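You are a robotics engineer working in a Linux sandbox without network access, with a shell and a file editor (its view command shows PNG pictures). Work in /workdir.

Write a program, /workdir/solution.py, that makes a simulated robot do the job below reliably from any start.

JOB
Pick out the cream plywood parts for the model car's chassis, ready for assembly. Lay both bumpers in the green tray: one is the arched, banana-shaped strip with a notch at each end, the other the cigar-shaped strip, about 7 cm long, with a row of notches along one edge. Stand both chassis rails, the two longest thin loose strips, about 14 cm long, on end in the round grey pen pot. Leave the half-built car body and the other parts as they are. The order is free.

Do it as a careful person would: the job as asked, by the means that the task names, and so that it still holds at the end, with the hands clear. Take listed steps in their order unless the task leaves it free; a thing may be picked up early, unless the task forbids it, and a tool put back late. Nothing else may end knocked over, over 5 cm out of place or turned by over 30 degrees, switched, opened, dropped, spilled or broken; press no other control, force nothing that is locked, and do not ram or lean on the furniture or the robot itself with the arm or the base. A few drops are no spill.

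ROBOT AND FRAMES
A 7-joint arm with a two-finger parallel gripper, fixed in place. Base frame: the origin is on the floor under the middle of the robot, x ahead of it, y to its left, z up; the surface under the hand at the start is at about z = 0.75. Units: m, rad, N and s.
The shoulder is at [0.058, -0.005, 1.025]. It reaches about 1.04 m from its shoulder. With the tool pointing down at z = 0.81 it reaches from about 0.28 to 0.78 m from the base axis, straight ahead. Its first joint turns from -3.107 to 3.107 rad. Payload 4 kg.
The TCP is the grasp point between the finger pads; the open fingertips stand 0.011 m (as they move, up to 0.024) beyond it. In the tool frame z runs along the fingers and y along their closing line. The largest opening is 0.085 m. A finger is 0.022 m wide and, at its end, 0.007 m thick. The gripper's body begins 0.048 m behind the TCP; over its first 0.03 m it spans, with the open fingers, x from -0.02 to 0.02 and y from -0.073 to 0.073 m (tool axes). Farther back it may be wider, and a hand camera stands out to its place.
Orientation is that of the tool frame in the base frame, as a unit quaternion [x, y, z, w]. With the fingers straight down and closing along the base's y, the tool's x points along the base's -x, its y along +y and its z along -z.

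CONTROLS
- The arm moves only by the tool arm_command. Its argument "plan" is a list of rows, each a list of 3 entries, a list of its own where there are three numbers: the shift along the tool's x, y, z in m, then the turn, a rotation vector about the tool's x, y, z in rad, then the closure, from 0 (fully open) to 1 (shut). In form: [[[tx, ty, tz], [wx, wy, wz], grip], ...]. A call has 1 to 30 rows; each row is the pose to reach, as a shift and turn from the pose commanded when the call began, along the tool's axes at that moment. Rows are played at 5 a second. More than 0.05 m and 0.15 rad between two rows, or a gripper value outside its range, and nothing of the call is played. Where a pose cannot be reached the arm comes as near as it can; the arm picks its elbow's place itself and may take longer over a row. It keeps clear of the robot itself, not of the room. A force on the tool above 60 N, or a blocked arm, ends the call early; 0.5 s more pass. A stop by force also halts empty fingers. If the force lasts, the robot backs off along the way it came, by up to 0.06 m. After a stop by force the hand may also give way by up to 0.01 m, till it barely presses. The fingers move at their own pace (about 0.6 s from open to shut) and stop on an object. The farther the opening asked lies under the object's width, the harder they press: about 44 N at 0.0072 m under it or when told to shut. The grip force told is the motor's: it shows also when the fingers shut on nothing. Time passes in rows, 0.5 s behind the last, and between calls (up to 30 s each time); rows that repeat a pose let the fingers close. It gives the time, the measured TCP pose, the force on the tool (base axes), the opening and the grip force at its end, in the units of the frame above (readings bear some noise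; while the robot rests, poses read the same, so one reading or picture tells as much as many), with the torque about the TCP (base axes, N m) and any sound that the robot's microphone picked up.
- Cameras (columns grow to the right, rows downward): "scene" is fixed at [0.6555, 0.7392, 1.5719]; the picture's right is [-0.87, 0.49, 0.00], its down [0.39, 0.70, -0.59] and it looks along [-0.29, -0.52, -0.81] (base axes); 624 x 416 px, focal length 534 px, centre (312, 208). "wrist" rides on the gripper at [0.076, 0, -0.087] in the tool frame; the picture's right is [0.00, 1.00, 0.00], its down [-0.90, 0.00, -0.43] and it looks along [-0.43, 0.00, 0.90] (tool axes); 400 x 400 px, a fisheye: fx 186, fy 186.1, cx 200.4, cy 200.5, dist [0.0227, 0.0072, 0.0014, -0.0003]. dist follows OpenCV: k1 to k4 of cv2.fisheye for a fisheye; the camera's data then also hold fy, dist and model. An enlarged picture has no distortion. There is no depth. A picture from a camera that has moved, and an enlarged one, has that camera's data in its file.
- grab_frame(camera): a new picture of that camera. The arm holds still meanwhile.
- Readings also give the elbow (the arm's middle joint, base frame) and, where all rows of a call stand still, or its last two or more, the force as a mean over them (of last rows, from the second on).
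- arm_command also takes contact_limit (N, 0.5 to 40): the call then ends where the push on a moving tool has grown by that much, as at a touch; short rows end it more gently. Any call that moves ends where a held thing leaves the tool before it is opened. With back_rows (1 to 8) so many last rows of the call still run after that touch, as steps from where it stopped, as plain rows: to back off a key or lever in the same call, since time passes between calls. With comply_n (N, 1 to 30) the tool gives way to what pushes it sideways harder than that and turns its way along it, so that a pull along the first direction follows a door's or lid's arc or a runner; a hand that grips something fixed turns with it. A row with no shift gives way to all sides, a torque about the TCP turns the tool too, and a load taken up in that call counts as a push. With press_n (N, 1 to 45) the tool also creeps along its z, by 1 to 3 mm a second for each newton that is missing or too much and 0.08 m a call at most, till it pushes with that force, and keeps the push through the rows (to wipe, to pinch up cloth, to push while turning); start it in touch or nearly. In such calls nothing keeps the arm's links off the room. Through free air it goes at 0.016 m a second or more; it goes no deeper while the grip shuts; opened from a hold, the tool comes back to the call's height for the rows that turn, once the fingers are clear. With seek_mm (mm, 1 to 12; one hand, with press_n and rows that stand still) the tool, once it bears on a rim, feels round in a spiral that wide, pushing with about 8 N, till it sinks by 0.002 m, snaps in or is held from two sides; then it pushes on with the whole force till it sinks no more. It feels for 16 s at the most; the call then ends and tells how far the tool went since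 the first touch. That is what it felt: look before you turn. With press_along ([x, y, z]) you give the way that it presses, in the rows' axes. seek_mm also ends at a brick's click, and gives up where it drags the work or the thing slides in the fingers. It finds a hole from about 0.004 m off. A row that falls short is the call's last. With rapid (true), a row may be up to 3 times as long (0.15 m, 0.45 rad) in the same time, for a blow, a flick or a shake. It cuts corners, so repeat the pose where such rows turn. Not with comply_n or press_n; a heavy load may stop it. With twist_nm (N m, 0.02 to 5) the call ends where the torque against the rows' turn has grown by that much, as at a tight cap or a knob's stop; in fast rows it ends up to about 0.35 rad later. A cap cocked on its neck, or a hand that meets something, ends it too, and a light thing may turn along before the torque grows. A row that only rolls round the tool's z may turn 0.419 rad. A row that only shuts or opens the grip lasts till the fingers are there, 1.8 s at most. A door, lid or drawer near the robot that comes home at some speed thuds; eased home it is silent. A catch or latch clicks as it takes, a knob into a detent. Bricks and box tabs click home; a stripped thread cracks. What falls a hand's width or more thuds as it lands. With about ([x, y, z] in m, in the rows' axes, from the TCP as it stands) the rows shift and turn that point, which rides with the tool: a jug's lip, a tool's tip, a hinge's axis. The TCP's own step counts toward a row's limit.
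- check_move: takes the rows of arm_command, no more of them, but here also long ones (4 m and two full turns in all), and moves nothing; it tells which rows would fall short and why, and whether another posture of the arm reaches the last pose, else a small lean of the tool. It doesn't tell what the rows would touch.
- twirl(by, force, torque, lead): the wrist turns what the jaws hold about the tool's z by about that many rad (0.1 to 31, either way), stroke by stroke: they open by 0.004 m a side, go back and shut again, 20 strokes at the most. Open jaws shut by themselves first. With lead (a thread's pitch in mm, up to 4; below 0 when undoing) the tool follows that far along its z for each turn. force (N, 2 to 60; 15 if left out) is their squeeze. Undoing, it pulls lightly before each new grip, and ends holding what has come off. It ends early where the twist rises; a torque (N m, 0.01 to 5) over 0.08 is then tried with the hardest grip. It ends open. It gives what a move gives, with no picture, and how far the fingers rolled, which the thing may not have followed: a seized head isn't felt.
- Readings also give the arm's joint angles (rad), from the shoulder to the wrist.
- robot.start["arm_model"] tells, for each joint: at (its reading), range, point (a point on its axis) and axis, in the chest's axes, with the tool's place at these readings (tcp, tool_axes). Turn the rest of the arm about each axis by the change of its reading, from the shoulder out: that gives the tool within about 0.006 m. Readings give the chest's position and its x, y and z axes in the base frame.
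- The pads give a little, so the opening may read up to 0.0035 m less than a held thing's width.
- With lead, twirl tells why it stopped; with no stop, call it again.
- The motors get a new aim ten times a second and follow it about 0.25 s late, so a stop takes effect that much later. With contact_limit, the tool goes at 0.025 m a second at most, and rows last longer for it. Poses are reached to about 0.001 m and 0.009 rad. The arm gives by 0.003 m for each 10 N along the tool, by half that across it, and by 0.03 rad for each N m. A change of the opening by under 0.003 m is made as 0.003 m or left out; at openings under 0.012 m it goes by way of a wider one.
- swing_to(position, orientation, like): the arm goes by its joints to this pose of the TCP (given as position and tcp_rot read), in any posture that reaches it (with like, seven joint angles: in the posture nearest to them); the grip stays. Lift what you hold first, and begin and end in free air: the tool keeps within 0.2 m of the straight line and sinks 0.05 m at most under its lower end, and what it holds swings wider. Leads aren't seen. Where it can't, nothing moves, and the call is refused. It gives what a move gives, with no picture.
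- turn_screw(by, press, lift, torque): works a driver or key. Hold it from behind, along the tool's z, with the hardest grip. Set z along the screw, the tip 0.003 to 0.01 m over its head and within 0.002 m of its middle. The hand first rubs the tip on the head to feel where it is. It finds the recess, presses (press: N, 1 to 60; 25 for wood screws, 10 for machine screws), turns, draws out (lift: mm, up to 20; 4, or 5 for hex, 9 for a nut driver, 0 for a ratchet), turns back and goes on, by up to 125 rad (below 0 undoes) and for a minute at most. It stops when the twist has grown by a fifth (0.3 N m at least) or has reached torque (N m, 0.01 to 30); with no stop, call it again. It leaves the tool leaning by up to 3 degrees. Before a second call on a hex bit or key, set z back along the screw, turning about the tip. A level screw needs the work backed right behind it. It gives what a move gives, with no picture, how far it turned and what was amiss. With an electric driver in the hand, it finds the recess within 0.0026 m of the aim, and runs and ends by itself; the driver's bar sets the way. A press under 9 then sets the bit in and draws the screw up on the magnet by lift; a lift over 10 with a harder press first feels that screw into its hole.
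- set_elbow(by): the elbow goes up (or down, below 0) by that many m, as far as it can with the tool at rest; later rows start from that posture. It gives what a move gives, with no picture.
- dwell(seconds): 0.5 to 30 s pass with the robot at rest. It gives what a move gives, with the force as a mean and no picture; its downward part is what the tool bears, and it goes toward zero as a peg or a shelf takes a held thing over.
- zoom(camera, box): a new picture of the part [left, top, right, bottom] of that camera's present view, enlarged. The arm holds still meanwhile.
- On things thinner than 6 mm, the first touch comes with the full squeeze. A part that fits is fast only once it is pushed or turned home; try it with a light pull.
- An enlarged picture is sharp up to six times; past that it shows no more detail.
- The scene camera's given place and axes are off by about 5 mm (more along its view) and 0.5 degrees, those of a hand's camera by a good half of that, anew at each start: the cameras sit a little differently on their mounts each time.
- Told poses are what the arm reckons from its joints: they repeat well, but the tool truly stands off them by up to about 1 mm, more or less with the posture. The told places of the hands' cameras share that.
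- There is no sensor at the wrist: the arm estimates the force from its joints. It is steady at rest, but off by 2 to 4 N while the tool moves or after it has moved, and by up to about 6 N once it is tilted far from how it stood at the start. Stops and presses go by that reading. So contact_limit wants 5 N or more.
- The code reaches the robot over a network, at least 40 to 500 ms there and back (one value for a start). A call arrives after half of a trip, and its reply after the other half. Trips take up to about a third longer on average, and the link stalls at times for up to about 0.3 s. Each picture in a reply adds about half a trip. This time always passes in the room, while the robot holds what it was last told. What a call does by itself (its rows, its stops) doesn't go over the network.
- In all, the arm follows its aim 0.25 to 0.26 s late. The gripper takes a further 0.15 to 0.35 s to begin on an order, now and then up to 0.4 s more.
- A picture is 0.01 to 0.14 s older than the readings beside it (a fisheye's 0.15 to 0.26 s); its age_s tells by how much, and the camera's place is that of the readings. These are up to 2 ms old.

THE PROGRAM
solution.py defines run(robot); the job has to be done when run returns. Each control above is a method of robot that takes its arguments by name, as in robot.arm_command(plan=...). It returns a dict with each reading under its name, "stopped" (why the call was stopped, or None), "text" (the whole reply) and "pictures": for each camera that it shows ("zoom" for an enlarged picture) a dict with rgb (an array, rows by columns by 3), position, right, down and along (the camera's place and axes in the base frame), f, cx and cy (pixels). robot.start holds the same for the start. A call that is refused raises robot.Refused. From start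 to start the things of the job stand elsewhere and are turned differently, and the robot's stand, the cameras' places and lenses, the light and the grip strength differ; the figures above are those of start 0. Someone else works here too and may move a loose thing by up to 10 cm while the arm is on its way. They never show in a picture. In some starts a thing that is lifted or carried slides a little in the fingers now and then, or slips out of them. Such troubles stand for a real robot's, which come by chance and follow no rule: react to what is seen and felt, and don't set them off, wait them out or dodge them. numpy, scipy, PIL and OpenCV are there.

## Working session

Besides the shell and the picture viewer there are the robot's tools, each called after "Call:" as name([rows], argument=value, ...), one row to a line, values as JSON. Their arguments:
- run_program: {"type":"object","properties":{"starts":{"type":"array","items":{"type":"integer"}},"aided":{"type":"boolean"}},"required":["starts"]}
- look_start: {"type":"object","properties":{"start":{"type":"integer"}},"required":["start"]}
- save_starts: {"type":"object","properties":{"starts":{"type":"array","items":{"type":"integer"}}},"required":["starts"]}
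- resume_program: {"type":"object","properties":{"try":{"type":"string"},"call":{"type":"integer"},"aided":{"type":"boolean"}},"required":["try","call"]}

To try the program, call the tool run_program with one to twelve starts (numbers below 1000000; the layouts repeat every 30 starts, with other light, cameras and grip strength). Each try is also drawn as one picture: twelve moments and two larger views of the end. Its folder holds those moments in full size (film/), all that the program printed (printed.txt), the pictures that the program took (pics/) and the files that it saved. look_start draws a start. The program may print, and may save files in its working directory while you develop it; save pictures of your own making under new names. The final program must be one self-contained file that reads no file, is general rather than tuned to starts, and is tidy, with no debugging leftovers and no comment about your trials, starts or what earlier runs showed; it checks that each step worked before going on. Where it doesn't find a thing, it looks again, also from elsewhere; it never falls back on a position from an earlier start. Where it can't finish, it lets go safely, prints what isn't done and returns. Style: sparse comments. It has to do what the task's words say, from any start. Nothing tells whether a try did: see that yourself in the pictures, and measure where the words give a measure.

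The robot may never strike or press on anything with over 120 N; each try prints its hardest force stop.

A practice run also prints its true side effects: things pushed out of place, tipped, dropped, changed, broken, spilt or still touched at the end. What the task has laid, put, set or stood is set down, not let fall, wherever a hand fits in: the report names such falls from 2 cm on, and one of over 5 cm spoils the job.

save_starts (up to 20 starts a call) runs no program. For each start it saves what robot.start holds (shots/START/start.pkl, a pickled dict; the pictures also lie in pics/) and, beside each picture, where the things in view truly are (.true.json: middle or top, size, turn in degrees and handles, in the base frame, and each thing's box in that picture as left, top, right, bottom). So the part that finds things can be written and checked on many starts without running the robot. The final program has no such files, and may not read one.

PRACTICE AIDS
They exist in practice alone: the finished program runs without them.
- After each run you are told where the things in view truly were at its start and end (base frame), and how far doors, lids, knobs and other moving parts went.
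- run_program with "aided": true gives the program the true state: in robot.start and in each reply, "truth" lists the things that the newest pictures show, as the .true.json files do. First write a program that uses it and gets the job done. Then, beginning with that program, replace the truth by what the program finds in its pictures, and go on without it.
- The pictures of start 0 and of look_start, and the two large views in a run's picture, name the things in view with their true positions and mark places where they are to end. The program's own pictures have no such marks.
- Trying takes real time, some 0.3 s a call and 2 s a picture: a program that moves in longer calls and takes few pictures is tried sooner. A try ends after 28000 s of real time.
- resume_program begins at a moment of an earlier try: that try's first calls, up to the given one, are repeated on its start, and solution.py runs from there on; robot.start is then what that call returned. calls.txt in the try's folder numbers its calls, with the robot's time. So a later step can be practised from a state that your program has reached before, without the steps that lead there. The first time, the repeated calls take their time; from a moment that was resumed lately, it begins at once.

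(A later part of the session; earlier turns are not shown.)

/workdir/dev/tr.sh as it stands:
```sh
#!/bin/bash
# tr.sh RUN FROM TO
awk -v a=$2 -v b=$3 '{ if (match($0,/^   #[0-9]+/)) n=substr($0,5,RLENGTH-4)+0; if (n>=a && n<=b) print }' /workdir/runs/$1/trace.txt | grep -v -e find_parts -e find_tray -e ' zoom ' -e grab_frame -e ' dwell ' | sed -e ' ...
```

Call:
run_program(starts=[5,7,9,19,20,21,22,26], aided=true)

```text
start 5: the program ran to its end; ended at 355 s after 168 calls; force stops 0; side effects: none; picture: runs/019_start5/film.png
truly, at the start (base frame, m): front bumper middle [0.577, 0.403, 0.751], turned 33.0 degrees; parts tray top [0.72, 0.229, 0.751], turned 138.0 degrees; rear bumper middle [0.571, 0.444, 0.751], turned -4.0 degrees; chassis rail middle [0.367, 0.174, 0.751], turned -79.0 degrees; pen pot middle [0.435, 0.461, 0.799], turned 39.0 degrees; chassis rail middle [0.094, 0.387, 0.751], turned 149.0 degrees
truly, at the end (base frame, m): front bumper middle [0.7, 0.246, 0.753], turned 10.0 degrees; parts tray top [0.72, 0.229, 0.751], turned 138.0 degrees; rear bumper middle [0.732, 0.219, 0.753], turned -10.0 degrees; chassis rail middle [0.432, 0.467, 0.81], turned -92.0 degrees; pen pot middle [0.435, 0.461, 0.799], turned 39.0 degrees; chassis rail middle [0.443, 0.459, 0.811], turned 132.0 degrees; parts tray middle [0.72, 0.229, 0.758], turned 138.0 degrees; spoked wheel middle [0.697, 0.369, 0.751], turned 51.0 degrees; spoked wheel middle [0.731, 0.405, 0.751], turned 55.0 degrees; floor plate middle [0.704, 0.423, 0.754], turned -78.0 degrees; seat side middle [0.684, 0.435, 0.751], turned -23.0 degrees; plywood sheet middle [0.891, 0.205, 0.751], turned 37.0 degrees; spoked wheel middle [0.756, 0.432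, 0.751], turned 1.0 degrees; spoked wheel middle [0.727, 0.445, 0.751], turned 39.0 degrees; hub disc middle [0.898, 0.256, 0.751], turned 37.0 degrees; wing mirror middle [0.668, 0.47, 0.751], turned -71.0 degrees
#168 Both bumpers lie in the tray and both rails stand in the pot.
#168 cpu 135

start 7: the program ran to its end; ended at 606 s after 266 calls; force stops 0; side effects: the machine was left at fault (fault side left); the machine was left at fault (fault windscreen); the machine was left at fault (fault bulkhead); picture: runs/019_start7/film.png
truly, at the start (base frame, m): front bumper middle [0.542, 0.439, 0.751], turned 33.0 degrees; parts tray top [0.617, 0.285, 0.751], turned -128.0 degrees; rear bumper middle [0.535, 0.479, 0.751], turned -4.0 degrees; chassis rail middle [0.421, 0.29, 0.751], turned -160.0 degrees; pen pot middle [0.264, 0.613, 0.799], turned -58.0 degrees; chassis rail middle [0.088, 0.464, 0.751], turned -129.0 degrees; side panel middle [0.527, 0.584, 0.807], turned 63.0 degrees; parts tray middle [0.617, 0.285, 0.758], turned -128.0 degrees; windscreen frame middle [0.506, 0.603, 0.789], turned 153.0 degrees
truly, at the end (base frame, m): front bumper middle [0.605, 0.264, 0.753], turned 103.0 degrees; parts tray top [0.62, 0.285, 0.751], turned -128.0 degrees; rear bumper middle [0.621, 0.284, 0.755], turned 53.0 degrees; chassis rail middle [0.284, 0.602, 0.819], turned 178.0 degrees; pen pot middle [0.263, 0.613, 0.799], turned -58.0 degrees; chassis rail middle [0.267, 0.617, 0.81], turned -133.0 degrees; parts tray middle [0.62, 0.285, 0.758], turned -128.0 degrees; knock-out middle [0.656, 0.397, 0.751], turned 51.0 degrees; spoked wheel middle [0.662, 0.404, 0.751], turned 51.0 degrees; floor plate middle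 [0.669, 0.458, 0.754], turned -78.0 degrees; spoked wheel middle [0.696, 0.44, 0.751], turned 55.0 degrees; seat side middle [0.649, 0.47, 0.751], turned -23.0 degrees; wing mirror middle [0.633, 0.505, 0.751], turned -71.0 degrees; spoked wheel middle [0.692, 0.48, 0.751], turned 39.0 degrees; spoked wheel middle [0.721, 0.467, 0.751], turned 1.0 degrees; side panel middle [0.529, 0.568, 0.803], turned 61.0 degrees
#68 banana-shaped bumper: the part slipped out of the fingers
#84 banana-shaped bumper: it is not where it was
#266 Not seen in place: banana-shaped bumper
#266 cpu 201

start 9: the program ran to its end; ended at 361 s after 165 calls; force stops 0; side effects: none; picture: runs/019_start9/film.png
truly, at the start (base frame, m): front bumper middle [0.643, -0.123, 0.751], turned -12.0 degrees; parts tray top [0.596, -0.314, 0.751], turned 107.0 degrees; rear bumper middle [0.667, -0.09, 0.751], turned -49.0 degrees; chassis rail middle [0.473, -0.366, 0.751], turned 79.0 degrees; pen pot middle [0.564, 0.118, 0.799], turned -173.0 degrees; chassis rail middle [0.323, -0.019, 0.751], turned -121.0 degrees
truly, at the end (base frame, m): front bumper middle [0.589, -0.29, 0.753], turned -21.0 degrees; parts tray top [0.596, -0.314, 0.751], turned 107.0 degrees; rear bumper middle [0.603, -0.34, 0.753], turned -14.0 degrees; chassis rail middle [0.555, 0.108, 0.812], turned 107.0 degrees; pen pot middle [0.564, 0.118, 0.799], turned -173.0 degrees; chassis rail middle [0.567, 0.124, 0.81], turned -99.0 degrees; parts tray middle [0.596, -0.314, 0.758], turned 107.0 degrees; spoked wheel middle [0.704, -0.232, 0.751], turned 6.0 degrees; spoked wheel middle [0.753, -0.231, 0.751], turned 10.0 degrees; floor plate middle [0.747, -0.199, 0.754], turned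 -123.0 degrees; seat side middle [0.742, -0.176, 0.751], turned -68.0 degrees; spoked wheel middle [0.779, -0.199, 0.751], turned -6.0 degrees; wing mirror middle [0.755, -0.14, 0.751], turned -116.0 degrees; spoked wheel middle [0.789, -0.23, 0.751], turned -44.0 degrees; dashboard middle [0.716, -0.059, 0.751], turned -109.0 degrees; hub disc middle [0.751, -0.098, 0.751], turned -30.0 degrees
#165 Both bumpers lie in the tray and both rails stand in the pot.
#165 cpu 104

start 19: the program ran to its end; ended at 445 s after 177 calls; force stops 0; side effects: none; picture: runs/019_start19/film.png
truly, at the start (base frame, m): front bumper middle [0.577, 0.403, 0.751], turned 33.0 degrees; parts tray top [0.686, 0.235, 0.751], turned 138.0 degrees; rear bumper middle [0.571, 0.444, 0.751], turned -4.0 degrees; chassis rail middle [0.42, 0.169, 0.751], turned 118.0 degrees; pen pot middle [0.461, 0.392, 0.799], turned 155.0 degrees; chassis rail middle [0.123, 0.579, 0.751], turned -24.0 degrees
truly, at the end (base frame, m): front bumper middle [0.666, 0.252, 0.753], turned 10.0 degrees; parts tray top [0.686, 0.235, 0.751], turned 138.0 degrees; rear bumper middle [0.703, 0.214, 0.753], turned -149.0 degrees; chassis rail middle [0.467, 0.388, 0.811], turned 112.0 degrees; pen pot middle [0.461, 0.392, 0.799], turned 155.0 degrees; chassis rail middle [0.454, 0.393, 0.81], turned -40.0 degrees; parts tray middle [0.686, 0.235, 0.758], turned 138.0 degrees; spoked wheel middle [0.697, 0.369, 0.751], turned 51.0 degrees; spoked wheel middle [0.731, 0.405, 0.751], turned 55.0 degrees; floor plate middle [0.704, 0.423, 0.754], turned -78.0 degrees; seat side middle [0.684, 0.435, 0.751], turned -23.0 degrees; spoked wheel middle [0.727, 0.445, 0.751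], turned 39.0 degrees; spoked wheel middle [0.756, 0.432, 0.751], turned 1.0 degrees; wing mirror middle [0.668, 0.47, 0.751], turned -71.0 degrees; plywood sheet middle [0.891, 0.205, 0.751], turned 37.0 degrees; hub disc middle [0.898, 0.256, 0.751], turned 37.0 degrees
#177 Both bumpers lie in the tray and both rails stand in the pot.
#177 cpu 181

start 20: the program ran to its end; ended at 411 s after 171 calls; force stops 0; side effects: none; picture: runs/019_start20/film.png
truly, at the start (base frame, m): front bumper middle [0.643, -0.123, 0.751], turned -12.0 degrees; parts tray top [0.577, -0.324, 0.751], turned 140.0 degrees; rear bumper middle [0.667, -0.09, 0.751], turned -49.0 degrees; chassis rail middle [0.394, -0.143, 0.751], turned 30.0 degrees; pen pot middle [0.549, 0.05, 0.799], turned -94.0 degrees; chassis rail middle [0.482, 0.283, 0.751], turned 86.0 degrees; side panel middle [0.735, -0.01, 0.807], turned 18.0 degrees; parts tray middle [0.577, -0.324, 0.758], turned 140.0 degrees; dashboard middle [0.716, -0.059, 0.751], turned -109.0 degrees; windscreen frame middle [0.735, 0.018, 0.789], turned 108.0 degrees; side panel middle [0.73, 0.006, 0.757], turned 18.0 degrees; console rib middle [0.74, -0.06, 0.751], turned -99.0 degrees; spoked wheel middle [0.704, -0.232, 0.751], turned 6.0 degrees; seat side middle [0.742, -0.176, 0.751], turned -68.0 degrees; hub disc middle [0.751, -0.098, 0.751], turned -30.0 degrees
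truly, at the end (base frame, m): front bumper middle [0.557, -0.308, 0.753], turned 13.0 degrees; parts tray top [0.577, -0.324, 0.751], turned 140.0 degrees; rear bumper middle [0.596, -0.341, 0.753], turned -157.0 degrees; chassis rail middle [0.541, 0.057, 0.811], turned 87.0 degrees; pen pot middle [0.549, 0.05, 0.799], turned -94.0 degrees; chassis rail middle [0.551, 0.044, 0.81], turned 94.0 degrees; parts tray middle [0.577, -0.324, 0.758], turned 140.0 degrees; spoked wheel middle [0.704, -0.232, 0.751], turned 6.0 degrees; spoked wheel middle [0.753, -0.232, 0.751], turned 10.0 degrees; floor plate middle [0.747, -0.199, 0.754], turned -123.0 degrees; seat side middle [0.742, -0.176, 0.751], turned -68.0 degrees; spoked wheel middle [0.779, -0.2, 0.751], turned -6.0 degrees; wing mirror middle [0.755, -0.14, 0.751], turned -116.0 degrees; spoked wheel middle [0.789, -0.23, 0.751], turned -44.0 degrees; plywood sheet middle [0.725, -0.485, 0.751], turned -8.0 degrees; dashboard middle [0.716, -0.059, 0.751], turned -109.0 degrees
#171 Both bumpers lie in the tray and both rails stand in the pot.
#171 cpu 142

start 21: the program ran to its end; ended at 427 s after 188 calls; force stops 0; side effects: none; picture: runs/019_start21/film.png
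truly, at the start (base frame, m): front bumper middle [0.542, 0.439, 0.751], turned 33.0 degrees; parts tray top [0.58, 0.26, 0.751], turned -88.0 degrees; rear bumper middle [0.535, 0.479, 0.751], turned -4.0 degrees; chassis rail middle [0.715, 0.031, 0.751], turned 137.0 degrees; pen pot middle [0.343, 0.514, 0.799], turned -118.0 degrees; chassis rail middle [0.131, 0.41, 0.751], turned -81.0 degrees; side panel middle [0.527, 0.584, 0.807], turned 63.0 degrees
truly, at the end (base frame, m): front bumper middle [0.581, 0.233, 0.753], turned 145.0 degrees; parts tray top [0.58, 0.26, 0.751], turned -88.0 degrees; rear bumper middle [0.587, 0.283, 0.753], turned -12.0 degrees; chassis rail middle [0.339, 0.522, 0.81], turned 161.0 degrees; pen pot middle [0.343, 0.514, 0.799], turned -118.0 degrees; chassis rail middle [0.348, 0.51, 0.81], turned 170.0 degrees; parts tray middle [0.58, 0.26, 0.758], turned -88.0 degrees; spoked wheel middle [0.662, 0.405, 0.751], turned 51.0 degrees; floor plate middle [0.669, 0.458, 0.754], turned -78.0 degrees; seat side middle [0.649, 0.471, 0.751], turned -23.0 degrees; spoked wheel middle [0.696, 0.44, 0.751], turned 55.0 degrees; wing mirror middle [0.633, 0.506, 0.751], turned -71.0 degrees; dashboard middle [0.548, 0.536, 0.751], turned -64.0 degrees; spoked wheel middle [0.692, 0.481, 0.751], turned 39.0 degrees; hub disc middle [0.601, 0.533, 0.751], turned 15.0 degrees; spoked wheel middle [0.72, 0.467, 0.751], turned 1.0 degrees
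#188 Both bumpers lie in the tray and both rails stand in the pot.
#188 cpu 180

start 22: the program ran to its end; ended at 760 s after 307 calls; force stops 0; side effects: none; picture: runs/019_start22/film.png
truly, at the start (base frame, m): front bumper middle [0.577, 0.403, 0.751], turned 33.0 degrees; parts tray top [0.636, 0.273, 0.751], turned -139.0 degrees; rear bumper middle [0.571, 0.444, 0.751], turned -4.0 degrees; chassis rail middle [0.589, -0.083, 0.751], turned -2.0 degrees; pen pot middle [0.425, 0.422, 0.799], turned 146.0 degrees; chassis rail middle [0.368, 0.201, 0.751], turned -77.0 degrees
truly, at the end (base frame, m): front bumper middle [0.617, 0.255, 0.753], turned 93.0 degrees; parts tray top [0.636, 0.273, 0.751], turned -139.0 degrees; rear bumper middle [0.659, 0.285, 0.753], turned -66.0 degrees; chassis rail middle [0.43, 0.428, 0.81], turned 82.0 degrees; pen pot middle [0.424, 0.422, 0.799], turned 146.0 degrees; chassis rail middle [0.425, 0.446, 0.819], turned -59.0 degrees; parts tray middle [0.636, 0.273, 0.758], turned -139.0 degrees; wood chip middle [0.604, 0.355, 0.751], turned -57.0 degrees; knock-out middle [0.691, 0.362, 0.751], turned 51.0 degrees; knock-out middle [0.688, 0.371, 0.751], turned 51.0 degrees; spoked wheel middle [0.697, 0.369, 0.751], turned 51.0 degrees; floor plate middle [0.704, 0.423, 0.754], turned -78.0 degrees; seat side middle [0.684, 0.435, 0.751], turned -23.0 degrees; spoked wheel middle [0.731, 0.405, 0.751], turned 55.0 degrees; wing mirror middle [0.668, 0.47, 0.751], turned -71.0 degrees; dashboard middle [0.583, 0.5, 0.751], turned -64.0 degrees
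#169 chassis rail: the arm fell short
#173 while backing off: the arm fell short
#212 chassis rail: the arm fell short
#250 chassis rail: the arm fell short
#307 Both bumpers lie in the tray and both rails stand in the pot.
#307 cpu 183

start 26: the program ran to its end; ended at 530 s after 236 calls; force stops 0; side effects: none; picture: runs/019_start26/film.png
truly, at the start (base frame, m): front bumper middle [0.577, 0.474, 0.751], turned 33.0 degrees; parts tray top [0.643, 0.297, 0.751], turned 5.0 degrees; rear bumper middle [0.571, 0.514, 0.751], turned -4.0 degrees; chassis rail middle [0.561, 0.101, 0.751], turned 56.0 degrees; pen pot middle [0.234, 0.697, 0.799], turned -136.0 degrees; chassis rail middle [0.427, 0.361, 0.751], turned 150.0 degrees
truly, at the end (base frame, m): front bumper middle [0.615, 0.284, 0.753], turned -47.0 degrees; parts tray top [0.643, 0.297, 0.751], turned 5.0 degrees; rear bumper middle [0.658, 0.301, 0.753], turned 101.0 degrees; chassis rail middle [0.239, 0.721, 0.819], turned -131.0 degrees; pen pot middle [0.234, 0.697, 0.799], turned -136.0 degrees; chassis rail middle [0.241, 0.695, 0.811], turned -167.0 degrees; parts tray middle [0.643, 0.297, 0.758], turned 5.0 degrees; spoked wheel middle [0.697, 0.44, 0.751], turned 51.0 degrees; floor plate middle [0.704, 0.494, 0.754], turned -78.0 degrees; spoked wheel middle [0.731, 0.475, 0.751], turned 55.0 degrees; seat side middle [0.684, 0.506, 0.751], turned -23.0 degrees; wing mirror middle [0.668, 0.541, 0.751], turned -71.0 degrees; spoked wheel middle [0.727, 0.516, 0.751], turned 39.0 degrees; spoked wheel middle [0.756, 0.502, 0.751], turned 1.0 degrees; dashboard middle [0.583, 0.571, 0.751], turned -64.0 degrees; hub disc middle [0.636, 0.568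, 0.751], turned 15.0 degrees
#34 cigar-shaped bumper: the fingers missed it
#62 cigar-shaped bumper: the part slipped out of the fingers
#90 banana-shaped bumper: the part slipped out of the fingers
#147 chassis rail: the part slipped out of the fingers
#236 Both bumpers lie in the tray and both rails stand in the pot.
#236 cpu 144
```

```bash
cd /workdir && dev/tr.sh 019_start7 20 135 200 | grep -v find_pot
```

```text
 find -> [<cigar- c=[0.5437, 0.4398, 0.753] yaw=34.4 pitch=0.0 s=0.971>, view] (6.0s)
   #21 check every row is in reach
 choose_grasp -> Grasp(along=0.0, facing=1, tilt=(0.3665191429188092)) (0.9s)
   #22 rows=1 t=61.6 p=[0.4863, 0.3888, 0.9551] gap=0.0237 g=0.1 q=[0.99, 0.74, 0.52, 1.13, -0.35, 1.36, 0.16]  
   #23 rows=6 t=63.8 p=[0.5428, 0.4386, 0.8872] gap=0.0237 g=0.1 q=[1.03, 0.74, 0.48, 1.43, -0.46, 0.69, 0.22]  
   #25 rows=4 t=67.0 p=[0.5423, 0.4376, 0.8062] gap=0.0237 g=0.1 q=[0.99, 0.85, 0.41, 1.5, -0.54, 0.51, 0.3]  
 confirm -> <cigar- c=[0.5433, 0.4399, 0.753] yaw=34.3 pitch=0.0 s=0.966> (0.1s)
   #28 rows=1 t=70.5 p=[0.5411, 0.4387, 0.8064] gap=0.0237 g=0.0 q=[1.0, 0.85, 0.41, 1.5, -0.54, 0.52, 0.3]  
   #29 rows=6 t=72.6 p=[0.5415, 0.4375, 0.7816] gap=0.0237 g=0.0 q=[0.98, 0.89, 0.38, 1.51, -0.56, 0.46, 0.31]  
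   #30 rows=11 t=75.9 p=[0.5415, 0.4377, 0.7762] gap=0.0237 g=0.1 q=[0.97, 0.9, 0.37, 1.51, -0.56, 0.45, 0.32] STOP 11: the force on the tool changed by as much as was asked; the commanded po 
 touch -> -0.0002 (0.0s)
   #31 rows=1 t=77.4 p=[0.5415, 0.4378, 0.7765] gap=0.0163 g=18.0 q=[0.97, 0.9, 0.37, 1.51, -0.56, 0.45, 0.32]  
   #32 rows=1 t=78.6 p=[0.5416, 0.4378, 0.7765] gap=0.0163 g=35.5 q=[0.97, 0.9, 0.37, 1.51, -0.56, 0.45, 0.32]  
   #33 rows=4 t=80.3 p=[0.5414, 0.4376, 0.8061] gap=0.0163 g=35.7 q=[0.99, 0.85, 0.4, 1.5, -0.53, 0.51, 0.29]  
 fit_held -> <cigar- c=[0.5436, 0.4393, 0.7829] yaw=34.3 pitch=-0.0 s=0.999> (0.8s)
 route -> [<Pose [0.5414, 0.4385, 0.8312] [36.3, 21.0, 0.0]>, <Pose [0.6032, 0.261, 0.8312] [107.2, 21.0, 0.0]>, <Pose [0.6032, 0.261, 0.8083] [107.2, 21.0, 0.0]>] (0.1s)
   #36 check every row is in reach
   #37 rows=16 t=88.0 p=[0.6039, 0.2607, 0.8084] gap=0.0163 g=35.3 q=[0.18, 0.94, -0.17, 1.24, -0.28, 1.0, 1.74]  
 fit_held -> <cigar- c=[0.6037, 0.2635, 0.7854] yaw=104.9 pitch=0.1 s=1.000> (0.6s)
   #41 rows=1 t=93.6 p=[0.6015, 0.264, 0.808] gap=0.0163 g=35.1 q=[0.18, 0.94, -0.17, 1.24, -0.28, 0.99, 1.74]  
   #42 rows=5 t=95.6 p=[0.6018, 0.2643, 0.7842] gap=0.0163 g=35.7 q=[0.18, 0.98, -0.17, 1.25, -0.28, 0.95, 1.75]  
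   #43 rows=13 t=98.7 p=[0.6019, 0.2639, 0.7783] gap=0.0163 g=35.9 q=[0.18, 0.99, -0.18, 1.25, -0.28, 0.94, 1.76] STOP 11: the force on the tool changed by as much as was asked; the commanded po 
 touch -> 0.0000 (0.0s)
   #44 rows=1 t=100.2 p=[0.602, 0.264, 0.7783] gap=0.024 g=0.1 q=[0.18, 0.99, -0.18, 1.25, -0.28, 0.94, 1.76]  
   #45 rows=3 t=101.7 p=[0.6018, 0.2639, 0.8086] gap=0.024 g=0.1 q=[0.18, 0.94, -0.18, 1.24, -0.27, 0.99, 1.74]  
 lay -> True (0.0s)
   #46 rows=6 t=103.7 p=[0.6014, 0.2638, 0.9555] gap=0.024 g=0.1 q=[0.18, 0.78, -0.19, 1.06, -0.24, 1.31, 1.62]  
   #47 rows=15 t=107.6 p=[0.5489, 0.2556, 0.9551] gap=0.024 g=0.1 q=[0.65, 0.65, 0.31, 1.25, -0.19, 1.26, 0.09]  
   #51 rows=6 t=116.1 p=[0.4824, 0.4257, 0.9553] gap=0.024 g=0.1 q=[0.9, 0.77, 0.24, 1.01, -0.17, 1.38, 0.03]  
 find -> [<banana c=[0.5376, 0.4801, 0.753] yaw=-4.0 pitch=0.0 s=0.975>, view] (5.5s)
   #55 check every row is in reach
 choose_grasp -> Grasp(along=0.012, facing=-1, tilt=(0.15707963267948966)) (1.8s)
   #56 rows=1 t=128.1 p=[0.4824, 0.4257, 0.9553] gap=0.0272 g=0.1 q=[0.89, 0.77, 0.24, 1.01, -0.17, 1.38, 0.03]  
   #57 rows=24 t=133.8 p=[0.5466, 0.4761, 0.909] gap=0.0272 g=0.0 q=[0.7, 1.24, -0.23, 0.17, 0.08, 1.82, 2.1]  
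   #58 rows=1 t=135.0 p=[0.5517, 0.48, 0.8853] gap=0.0272 g=0.2 q=[0.7, 1.28, -0.22, 0.15, 0.08, 1.8, 2.11]  
   #60 rows=4 t=138.1 p=[0.5524, 0.4802, 0.8062] gap=0.0272 g=0.0 q=[0.67, 1.28, -0.23, 0.41, 0.08, 1.54, 2.11]  
 confirm -> <banana c=[0.5336, 0.4806, 0.753] yaw=-4.0 pitch=0.0 s=0.973> (0.1s)
   #63 rows=1 t=141.6 p=[0.5481, 0.4808, 0.8058] gap=0.0272 g=0.1 q=[0.67, 1.27, -0.23, 0.45, 0.08, 1.52, 2.1]  
   #64 rows=6 t=143.6 p=[0.5481, 0.4809, 0.7796] gap=0.0272 g=0.1 q=[0.67, 1.29, -0.23, 0.48, 0.09, 1.47, 2.11]  
   #65 rows=11 t=146.7 p=[0.5481, 0.4808, 0.7754] gap=0.0221 g=0.1 q=[0.67, 1.29, -0.23, 0.49, 0.09, 1.45, 2.11] STOP 10: the force on the tool changed by as much as was asked; the commanded po 
 touch -> -0.0000 (0.0s)
   #66 rows=1 t=148.6 p=[0.5487, 0.4803, 0.7754] gap=0.0163 g=17.3 q=[0.67, 1.29, -0.23, 0.49, 0.09, 1.45, 2.11]  
   #67 rows=1 t=150.1 p=[0.5487, 0.4803, 0.7754] gap=0.0163 g=35.7 q=[0.67, 1.29, -0.23, 0.49, 0.09, 1.45, 2.11]  
   #68 rows=4 t=151.7 p=[0.5482, 0.4806, 0.805] gap=0.0013 g=1.2 q=[0.67, 1.26, -0.23, 0.46, 0.09, 1.5, 2.1] STOP 4: the held thing left the tool; the commanded pose is now the measured one 
>> banana-shaped bumper: the part slipped out of the fingers
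   #69 rows=5 t=153.6 p=[0.5333, 0.4678, 0.9553] gap=0.0 g=29.0 q=[0.69, 1.14, -0.24, 0.25, 0.08, 1.84, 2.08]  
   #70 rows=22 t=158.8 p=[0.4765, 0.4169, 0.9549] gap=0.0 g=29.2 q=[0.87, 0.74, 0.18, 1.06, -0.12, 1.35, 0.01]  
   #74 rows=2 t=170.2 p=[0.4736, 0.4755, 0.9549] gap=0.0 g=29.3 q=[0.92, 0.86, 0.19, 0.83, -0.14, 1.47, 0.01]  
 find_overlying -> <banana c=[0.5276, 0.5279, 0.7541] yaw=65.4 pitch=0.0 s=0.809> (1.5s)
 find -> [<banana c=[0.5275, 0.528, 0.756] yaw=65.4 pitch=0.0 s=0.809>, view] (11.3s)
   #78 check every row is in reach
 choose_grasp -> Grasp(along=0.0, facing=1, tilt=(0.3665191429188092)) (4.2s)
   #79 rows=1 t=182.7 p=[0.4736, 0.4752, 0.9551] gap=0.0227 g=0.1 q=[0.92, 0.86, 0.19, 0.84, -0.14, 1.46, 0.01]  
   #80 rows=8 t=185.2 p=[0.5297, 0.525, 0.8901] gap=0.0227 g=0.1 q=[0.79, 0.83, 0.01, 1.16, -0.19, 0.81, 0.47]  
   #82 rows=4 t=188.5 p=[0.5298, 0.5245, 0.8096] gap=0.0227 g=0.0 q=[0.78, 0.94, -0.02, 1.23, -0.19, 0.64, 0.5]  
 confirm -> None (0.2s)
>> banana-shaped bumper: it is not where it was
   #85 rows=6 t=193.0 p=[0.5298, 0.5244, 0.9551] gap=0.0227 g=0.1 q=[0.8, 0.78, 0.03, 1.05, -0.18, 0.97, 0.44]  
   #86 rows=6 t=195.1 p=[0.4743, 0.4742, 0.9559] gap=0.0227 g=0.2 q=[0.92, 0.85, 0.18, 0.84, -0.14, 1.46, 0.0]  
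 find_overlying -> <banana c=[0.4982, 0.3515, 0.756] yaw=-49.0 pitch=0.0 s=-0.080> (4.1s)
 find_overlying -> <banana c=[0.5278, 0.5281, 0.7511] yaw=-114.6 pitch=0.0 s=0.795> (1.7s)
 find -> [<banana c=[0.5278, 0.5282, 0.756] yaw=-114.6 pitch=0.0 s=0.795>, view] (16.8s)
   #92 check every row is in reach
 choose_grasp -> Grasp(along=0.0, facing=-1, tilt=(0.24434609527920614)) (5.5s)
   #93 rows=1 t=223.8 p=[0.4743, 0.4743, 0.9549] gap=0.0227 g=0.0 q=[0.92, 0.85, 0.18, 0.84, -0.14, 1.46, 0.0]  
   #94 rows=7 t=226.1 p=[0.5304, 0.5267, 0.8899] gap=0.0227 g=0.0 q=[0.82, 0.92, 0.05, 0.95, -0.14, 1.05, 0.4]  
   #96 rows=4 t=229.3 p=[0.5305, 0.5258, 0.8088] gap=0.0227 g=0.1 q=[0.83, 1.0, 0.06, 1.04, -0.17, 0.87, 0.44]  
 confirm -> None (0.4s)
   #99 rows=1 t=233.0 p=[0.5303, 0.5256, 0.8088] gap=0.0227 g=0.0 q=[0.83, 1.0, 0.06, 1.04, -0.17, 0.87, 0.44]  
   #100 rows=6 t=235.0 p=[0.5304, 0.5257, 0.7844] gap=0.0227 g=0.1 q=[0.83, 1.03, 0.05, 1.06, -0.17, 0.83, 0.44]  
   #101 rows=14 t=238.6 p=[0.53, 0.5255, 0.7758] gap=0.0227 g=0.5 q=[0.83, 1.04, 0.05, 1.06, -0.17, 0.81, 0.45] STOP 14: the force on the tool changed by as much as was asked; the commanded po 
 touch -> -0.0033 (0.0s)
   #102 rows=1 t=240.1 p=[0.5303, 0.5255, 0.7761] gap=0.0147 g=19.9 q=[0.83, 1.04, 0.06, 1.06, -0.17, 0.81, 0.44]  
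   #103 rows=1 t=241.5 p=[0.5299, 0.5262, 0.7761] gap=0.0147 g=35.3 q=[0.83, 1.04, 0.06, 1.06, -0.17, 0.81, 0.44]  
   #104 rows=4 t=243.2 p=[0.5303, 0.5262, 0.8057] gap=0.0147 g=35.7 q=[0.83, 1.0, 0.06, 1.04, -0.17, 0.87, 0.43]  
 fit_held -> <banana c=[0.5214, 0.5134, 0.7752] yaw=-113.5 pitch=-26.5 s=0.738> (0.7s)
 route -> [<Pose [0.53, 0.5259, 0.8558] [65.4, 14.0, 0.0]>, <Pose [0.6508, 0.2812, 0.8558] [-37.7, -12.5, 0.0]>, <Pose [0.6508, 0.2812, 0.8077] [-37.7, -12.5, 0.0]>] (0.1s)
   #107 check every row is in reach
   #108 rows=24 t=253.0 p=[0.6509, 0.2821, 0.8077] gap=0.0147 g=35.8 q=[0.46, 1.16, 0.35, 0.7, -0.5, 1.46, -0.85]  
 fit_held -> <banana c=[0.6287, 0.3025, 0.7873] yaw=143.3 pitch=-0.9 s=0.741> (0.6s)
   #112 rows=1 t=258.2 p=[0.6475, 0.2793, 0.8079] gap=0.0147 g=35.5 q=[0.46, 1.14, 0.35, 0.74, -0.5, 1.44, -0.84]  
   #113 rows=5 t=260.1 p=[0.6483, 0.2789, 0.8] gap=0.0147 g=35.8 q=[0.46, 1.16, 0.35, 0.74, -0.5, 1.43, -0.84] STOP 5: the force on the tool changed by as much as was asked; the commanded pos 
 touch -> 0.0223 (0.0s)
   #114 rows=1 t=261.2 p=[0.6482, 0.2784, 0.8067] gap=0.0147 g=35.8 q=[0.46, 1.15, 0.35, 0.73, -0.5, 1.44, -0.84]  
 lay -> False (0.0s)
 route -> [<Pose [0.6473, 0.2787, 0.8077] [-37.7, -12.5, 0.0]>, <Pose [0.6067, 0.2801, 0.816] [-126.6, -1.9, 0.0]>, <Pose [0.6067, 0.2801, 0.816] [-126.6, -1.9, 0.0]>] (0.1s)
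   #115 check every row is in reach
   #116 rows=18 t=266.9 p=[0.6072, 0.2803, 0.8156] gap=0.0147 g=36.3 q=[0.8, 1.0, 0.74, 1.2, -0.7, 1.16, -2.24]  
 fit_held -> <banana c=[0.624, 0.2994, 0.7904] yaw=54.8 pitch=-11.9 s=0.763> (0.6s)
   #120 rows=1 t=271.9 p=[0.613, 0.2793, 0.815] gap=0.0147 g=35.9 q=[0.79, 1.01, 0.74, 1.18, -0.7, 1.17, -2.25]  
   #121 rows=5 t=273.7 p=[0.6133, 0.2792, 0.7912] gap=0.0147 g=35.7 q=[0.78, 1.04, 0.72, 1.19, -0.71, 1.12, -2.23]  
   #122 rows=13 t=277.0 p=[0.6135, 0.2794, 0.7851] gap=0.0147 g=36.2 q=[0.78, 1.05, 0.72, 1.19, -0.71, 1.12, -2.23] STOP 12: the force on the tool changed by as much as was asked; the commanded po 
 touch -> -0.0009 (0.0s)
   #123 rows=1 t=278.8 p=[0.6136, 0.2795, 0.7851] gap=0.0227 g=0.1 q=[0.78, 1.05, 0.72, 1.19, -0.71, 1.12, -2.23]  
   #124 rows=3 t=280.2 p=[0.6129, 0.2793, 0.8163] gap=0.0227 g=0.1 q=[0.79, 1.01, 0.74, 1.18, -0.69, 1.17, -2.25]  
 lay -> True (0.0s)
   #125 rows=5 t=282.2 p=[0.6135, 0.2793, 0.9554] gap=0.0227 g=0.1 q=[0.77, 0.87, 0.78, 0.97, -0.59, 1.47, -2.35]  
   #126 rows=3 t=283.6 p=[0.6136, 0.279, 1.0047] gap=0.0227 g=0.1 q=[0.74, 0.84, 0.78, 0.84, -0.58, 1.6, -2.39]  
   #127 swing_to rows=0 t=291.4 p=[0.5498, 0.2529, 1.0051] gap=0.0227 g=0.1 q=[0.49, 0.61, 0.03, 1.13, -0.02, 1.4, -0.03]  
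   #128 rows=2 t=292.7 p=[0.5504, 0.2531, 0.9557] gap=0.0227 g=0.0 q=[0.48, 0.64, 0.02, 1.24, -0.02, 1.26, -0.03]  
   #132 rows=6 t=300.2 p=[0.3612, 0.2434, 0.9554] gap=0.0227 g=0.1 q=[0.62, 0.29, -0.07, 1.83, 0.02, 1.02, -0.11]  
 find -> [<chassi c=[0.423, 0.2903, 0.753] yaw=-159.9 pitch=0.0 s=0.973>, view] (4.3s)
```

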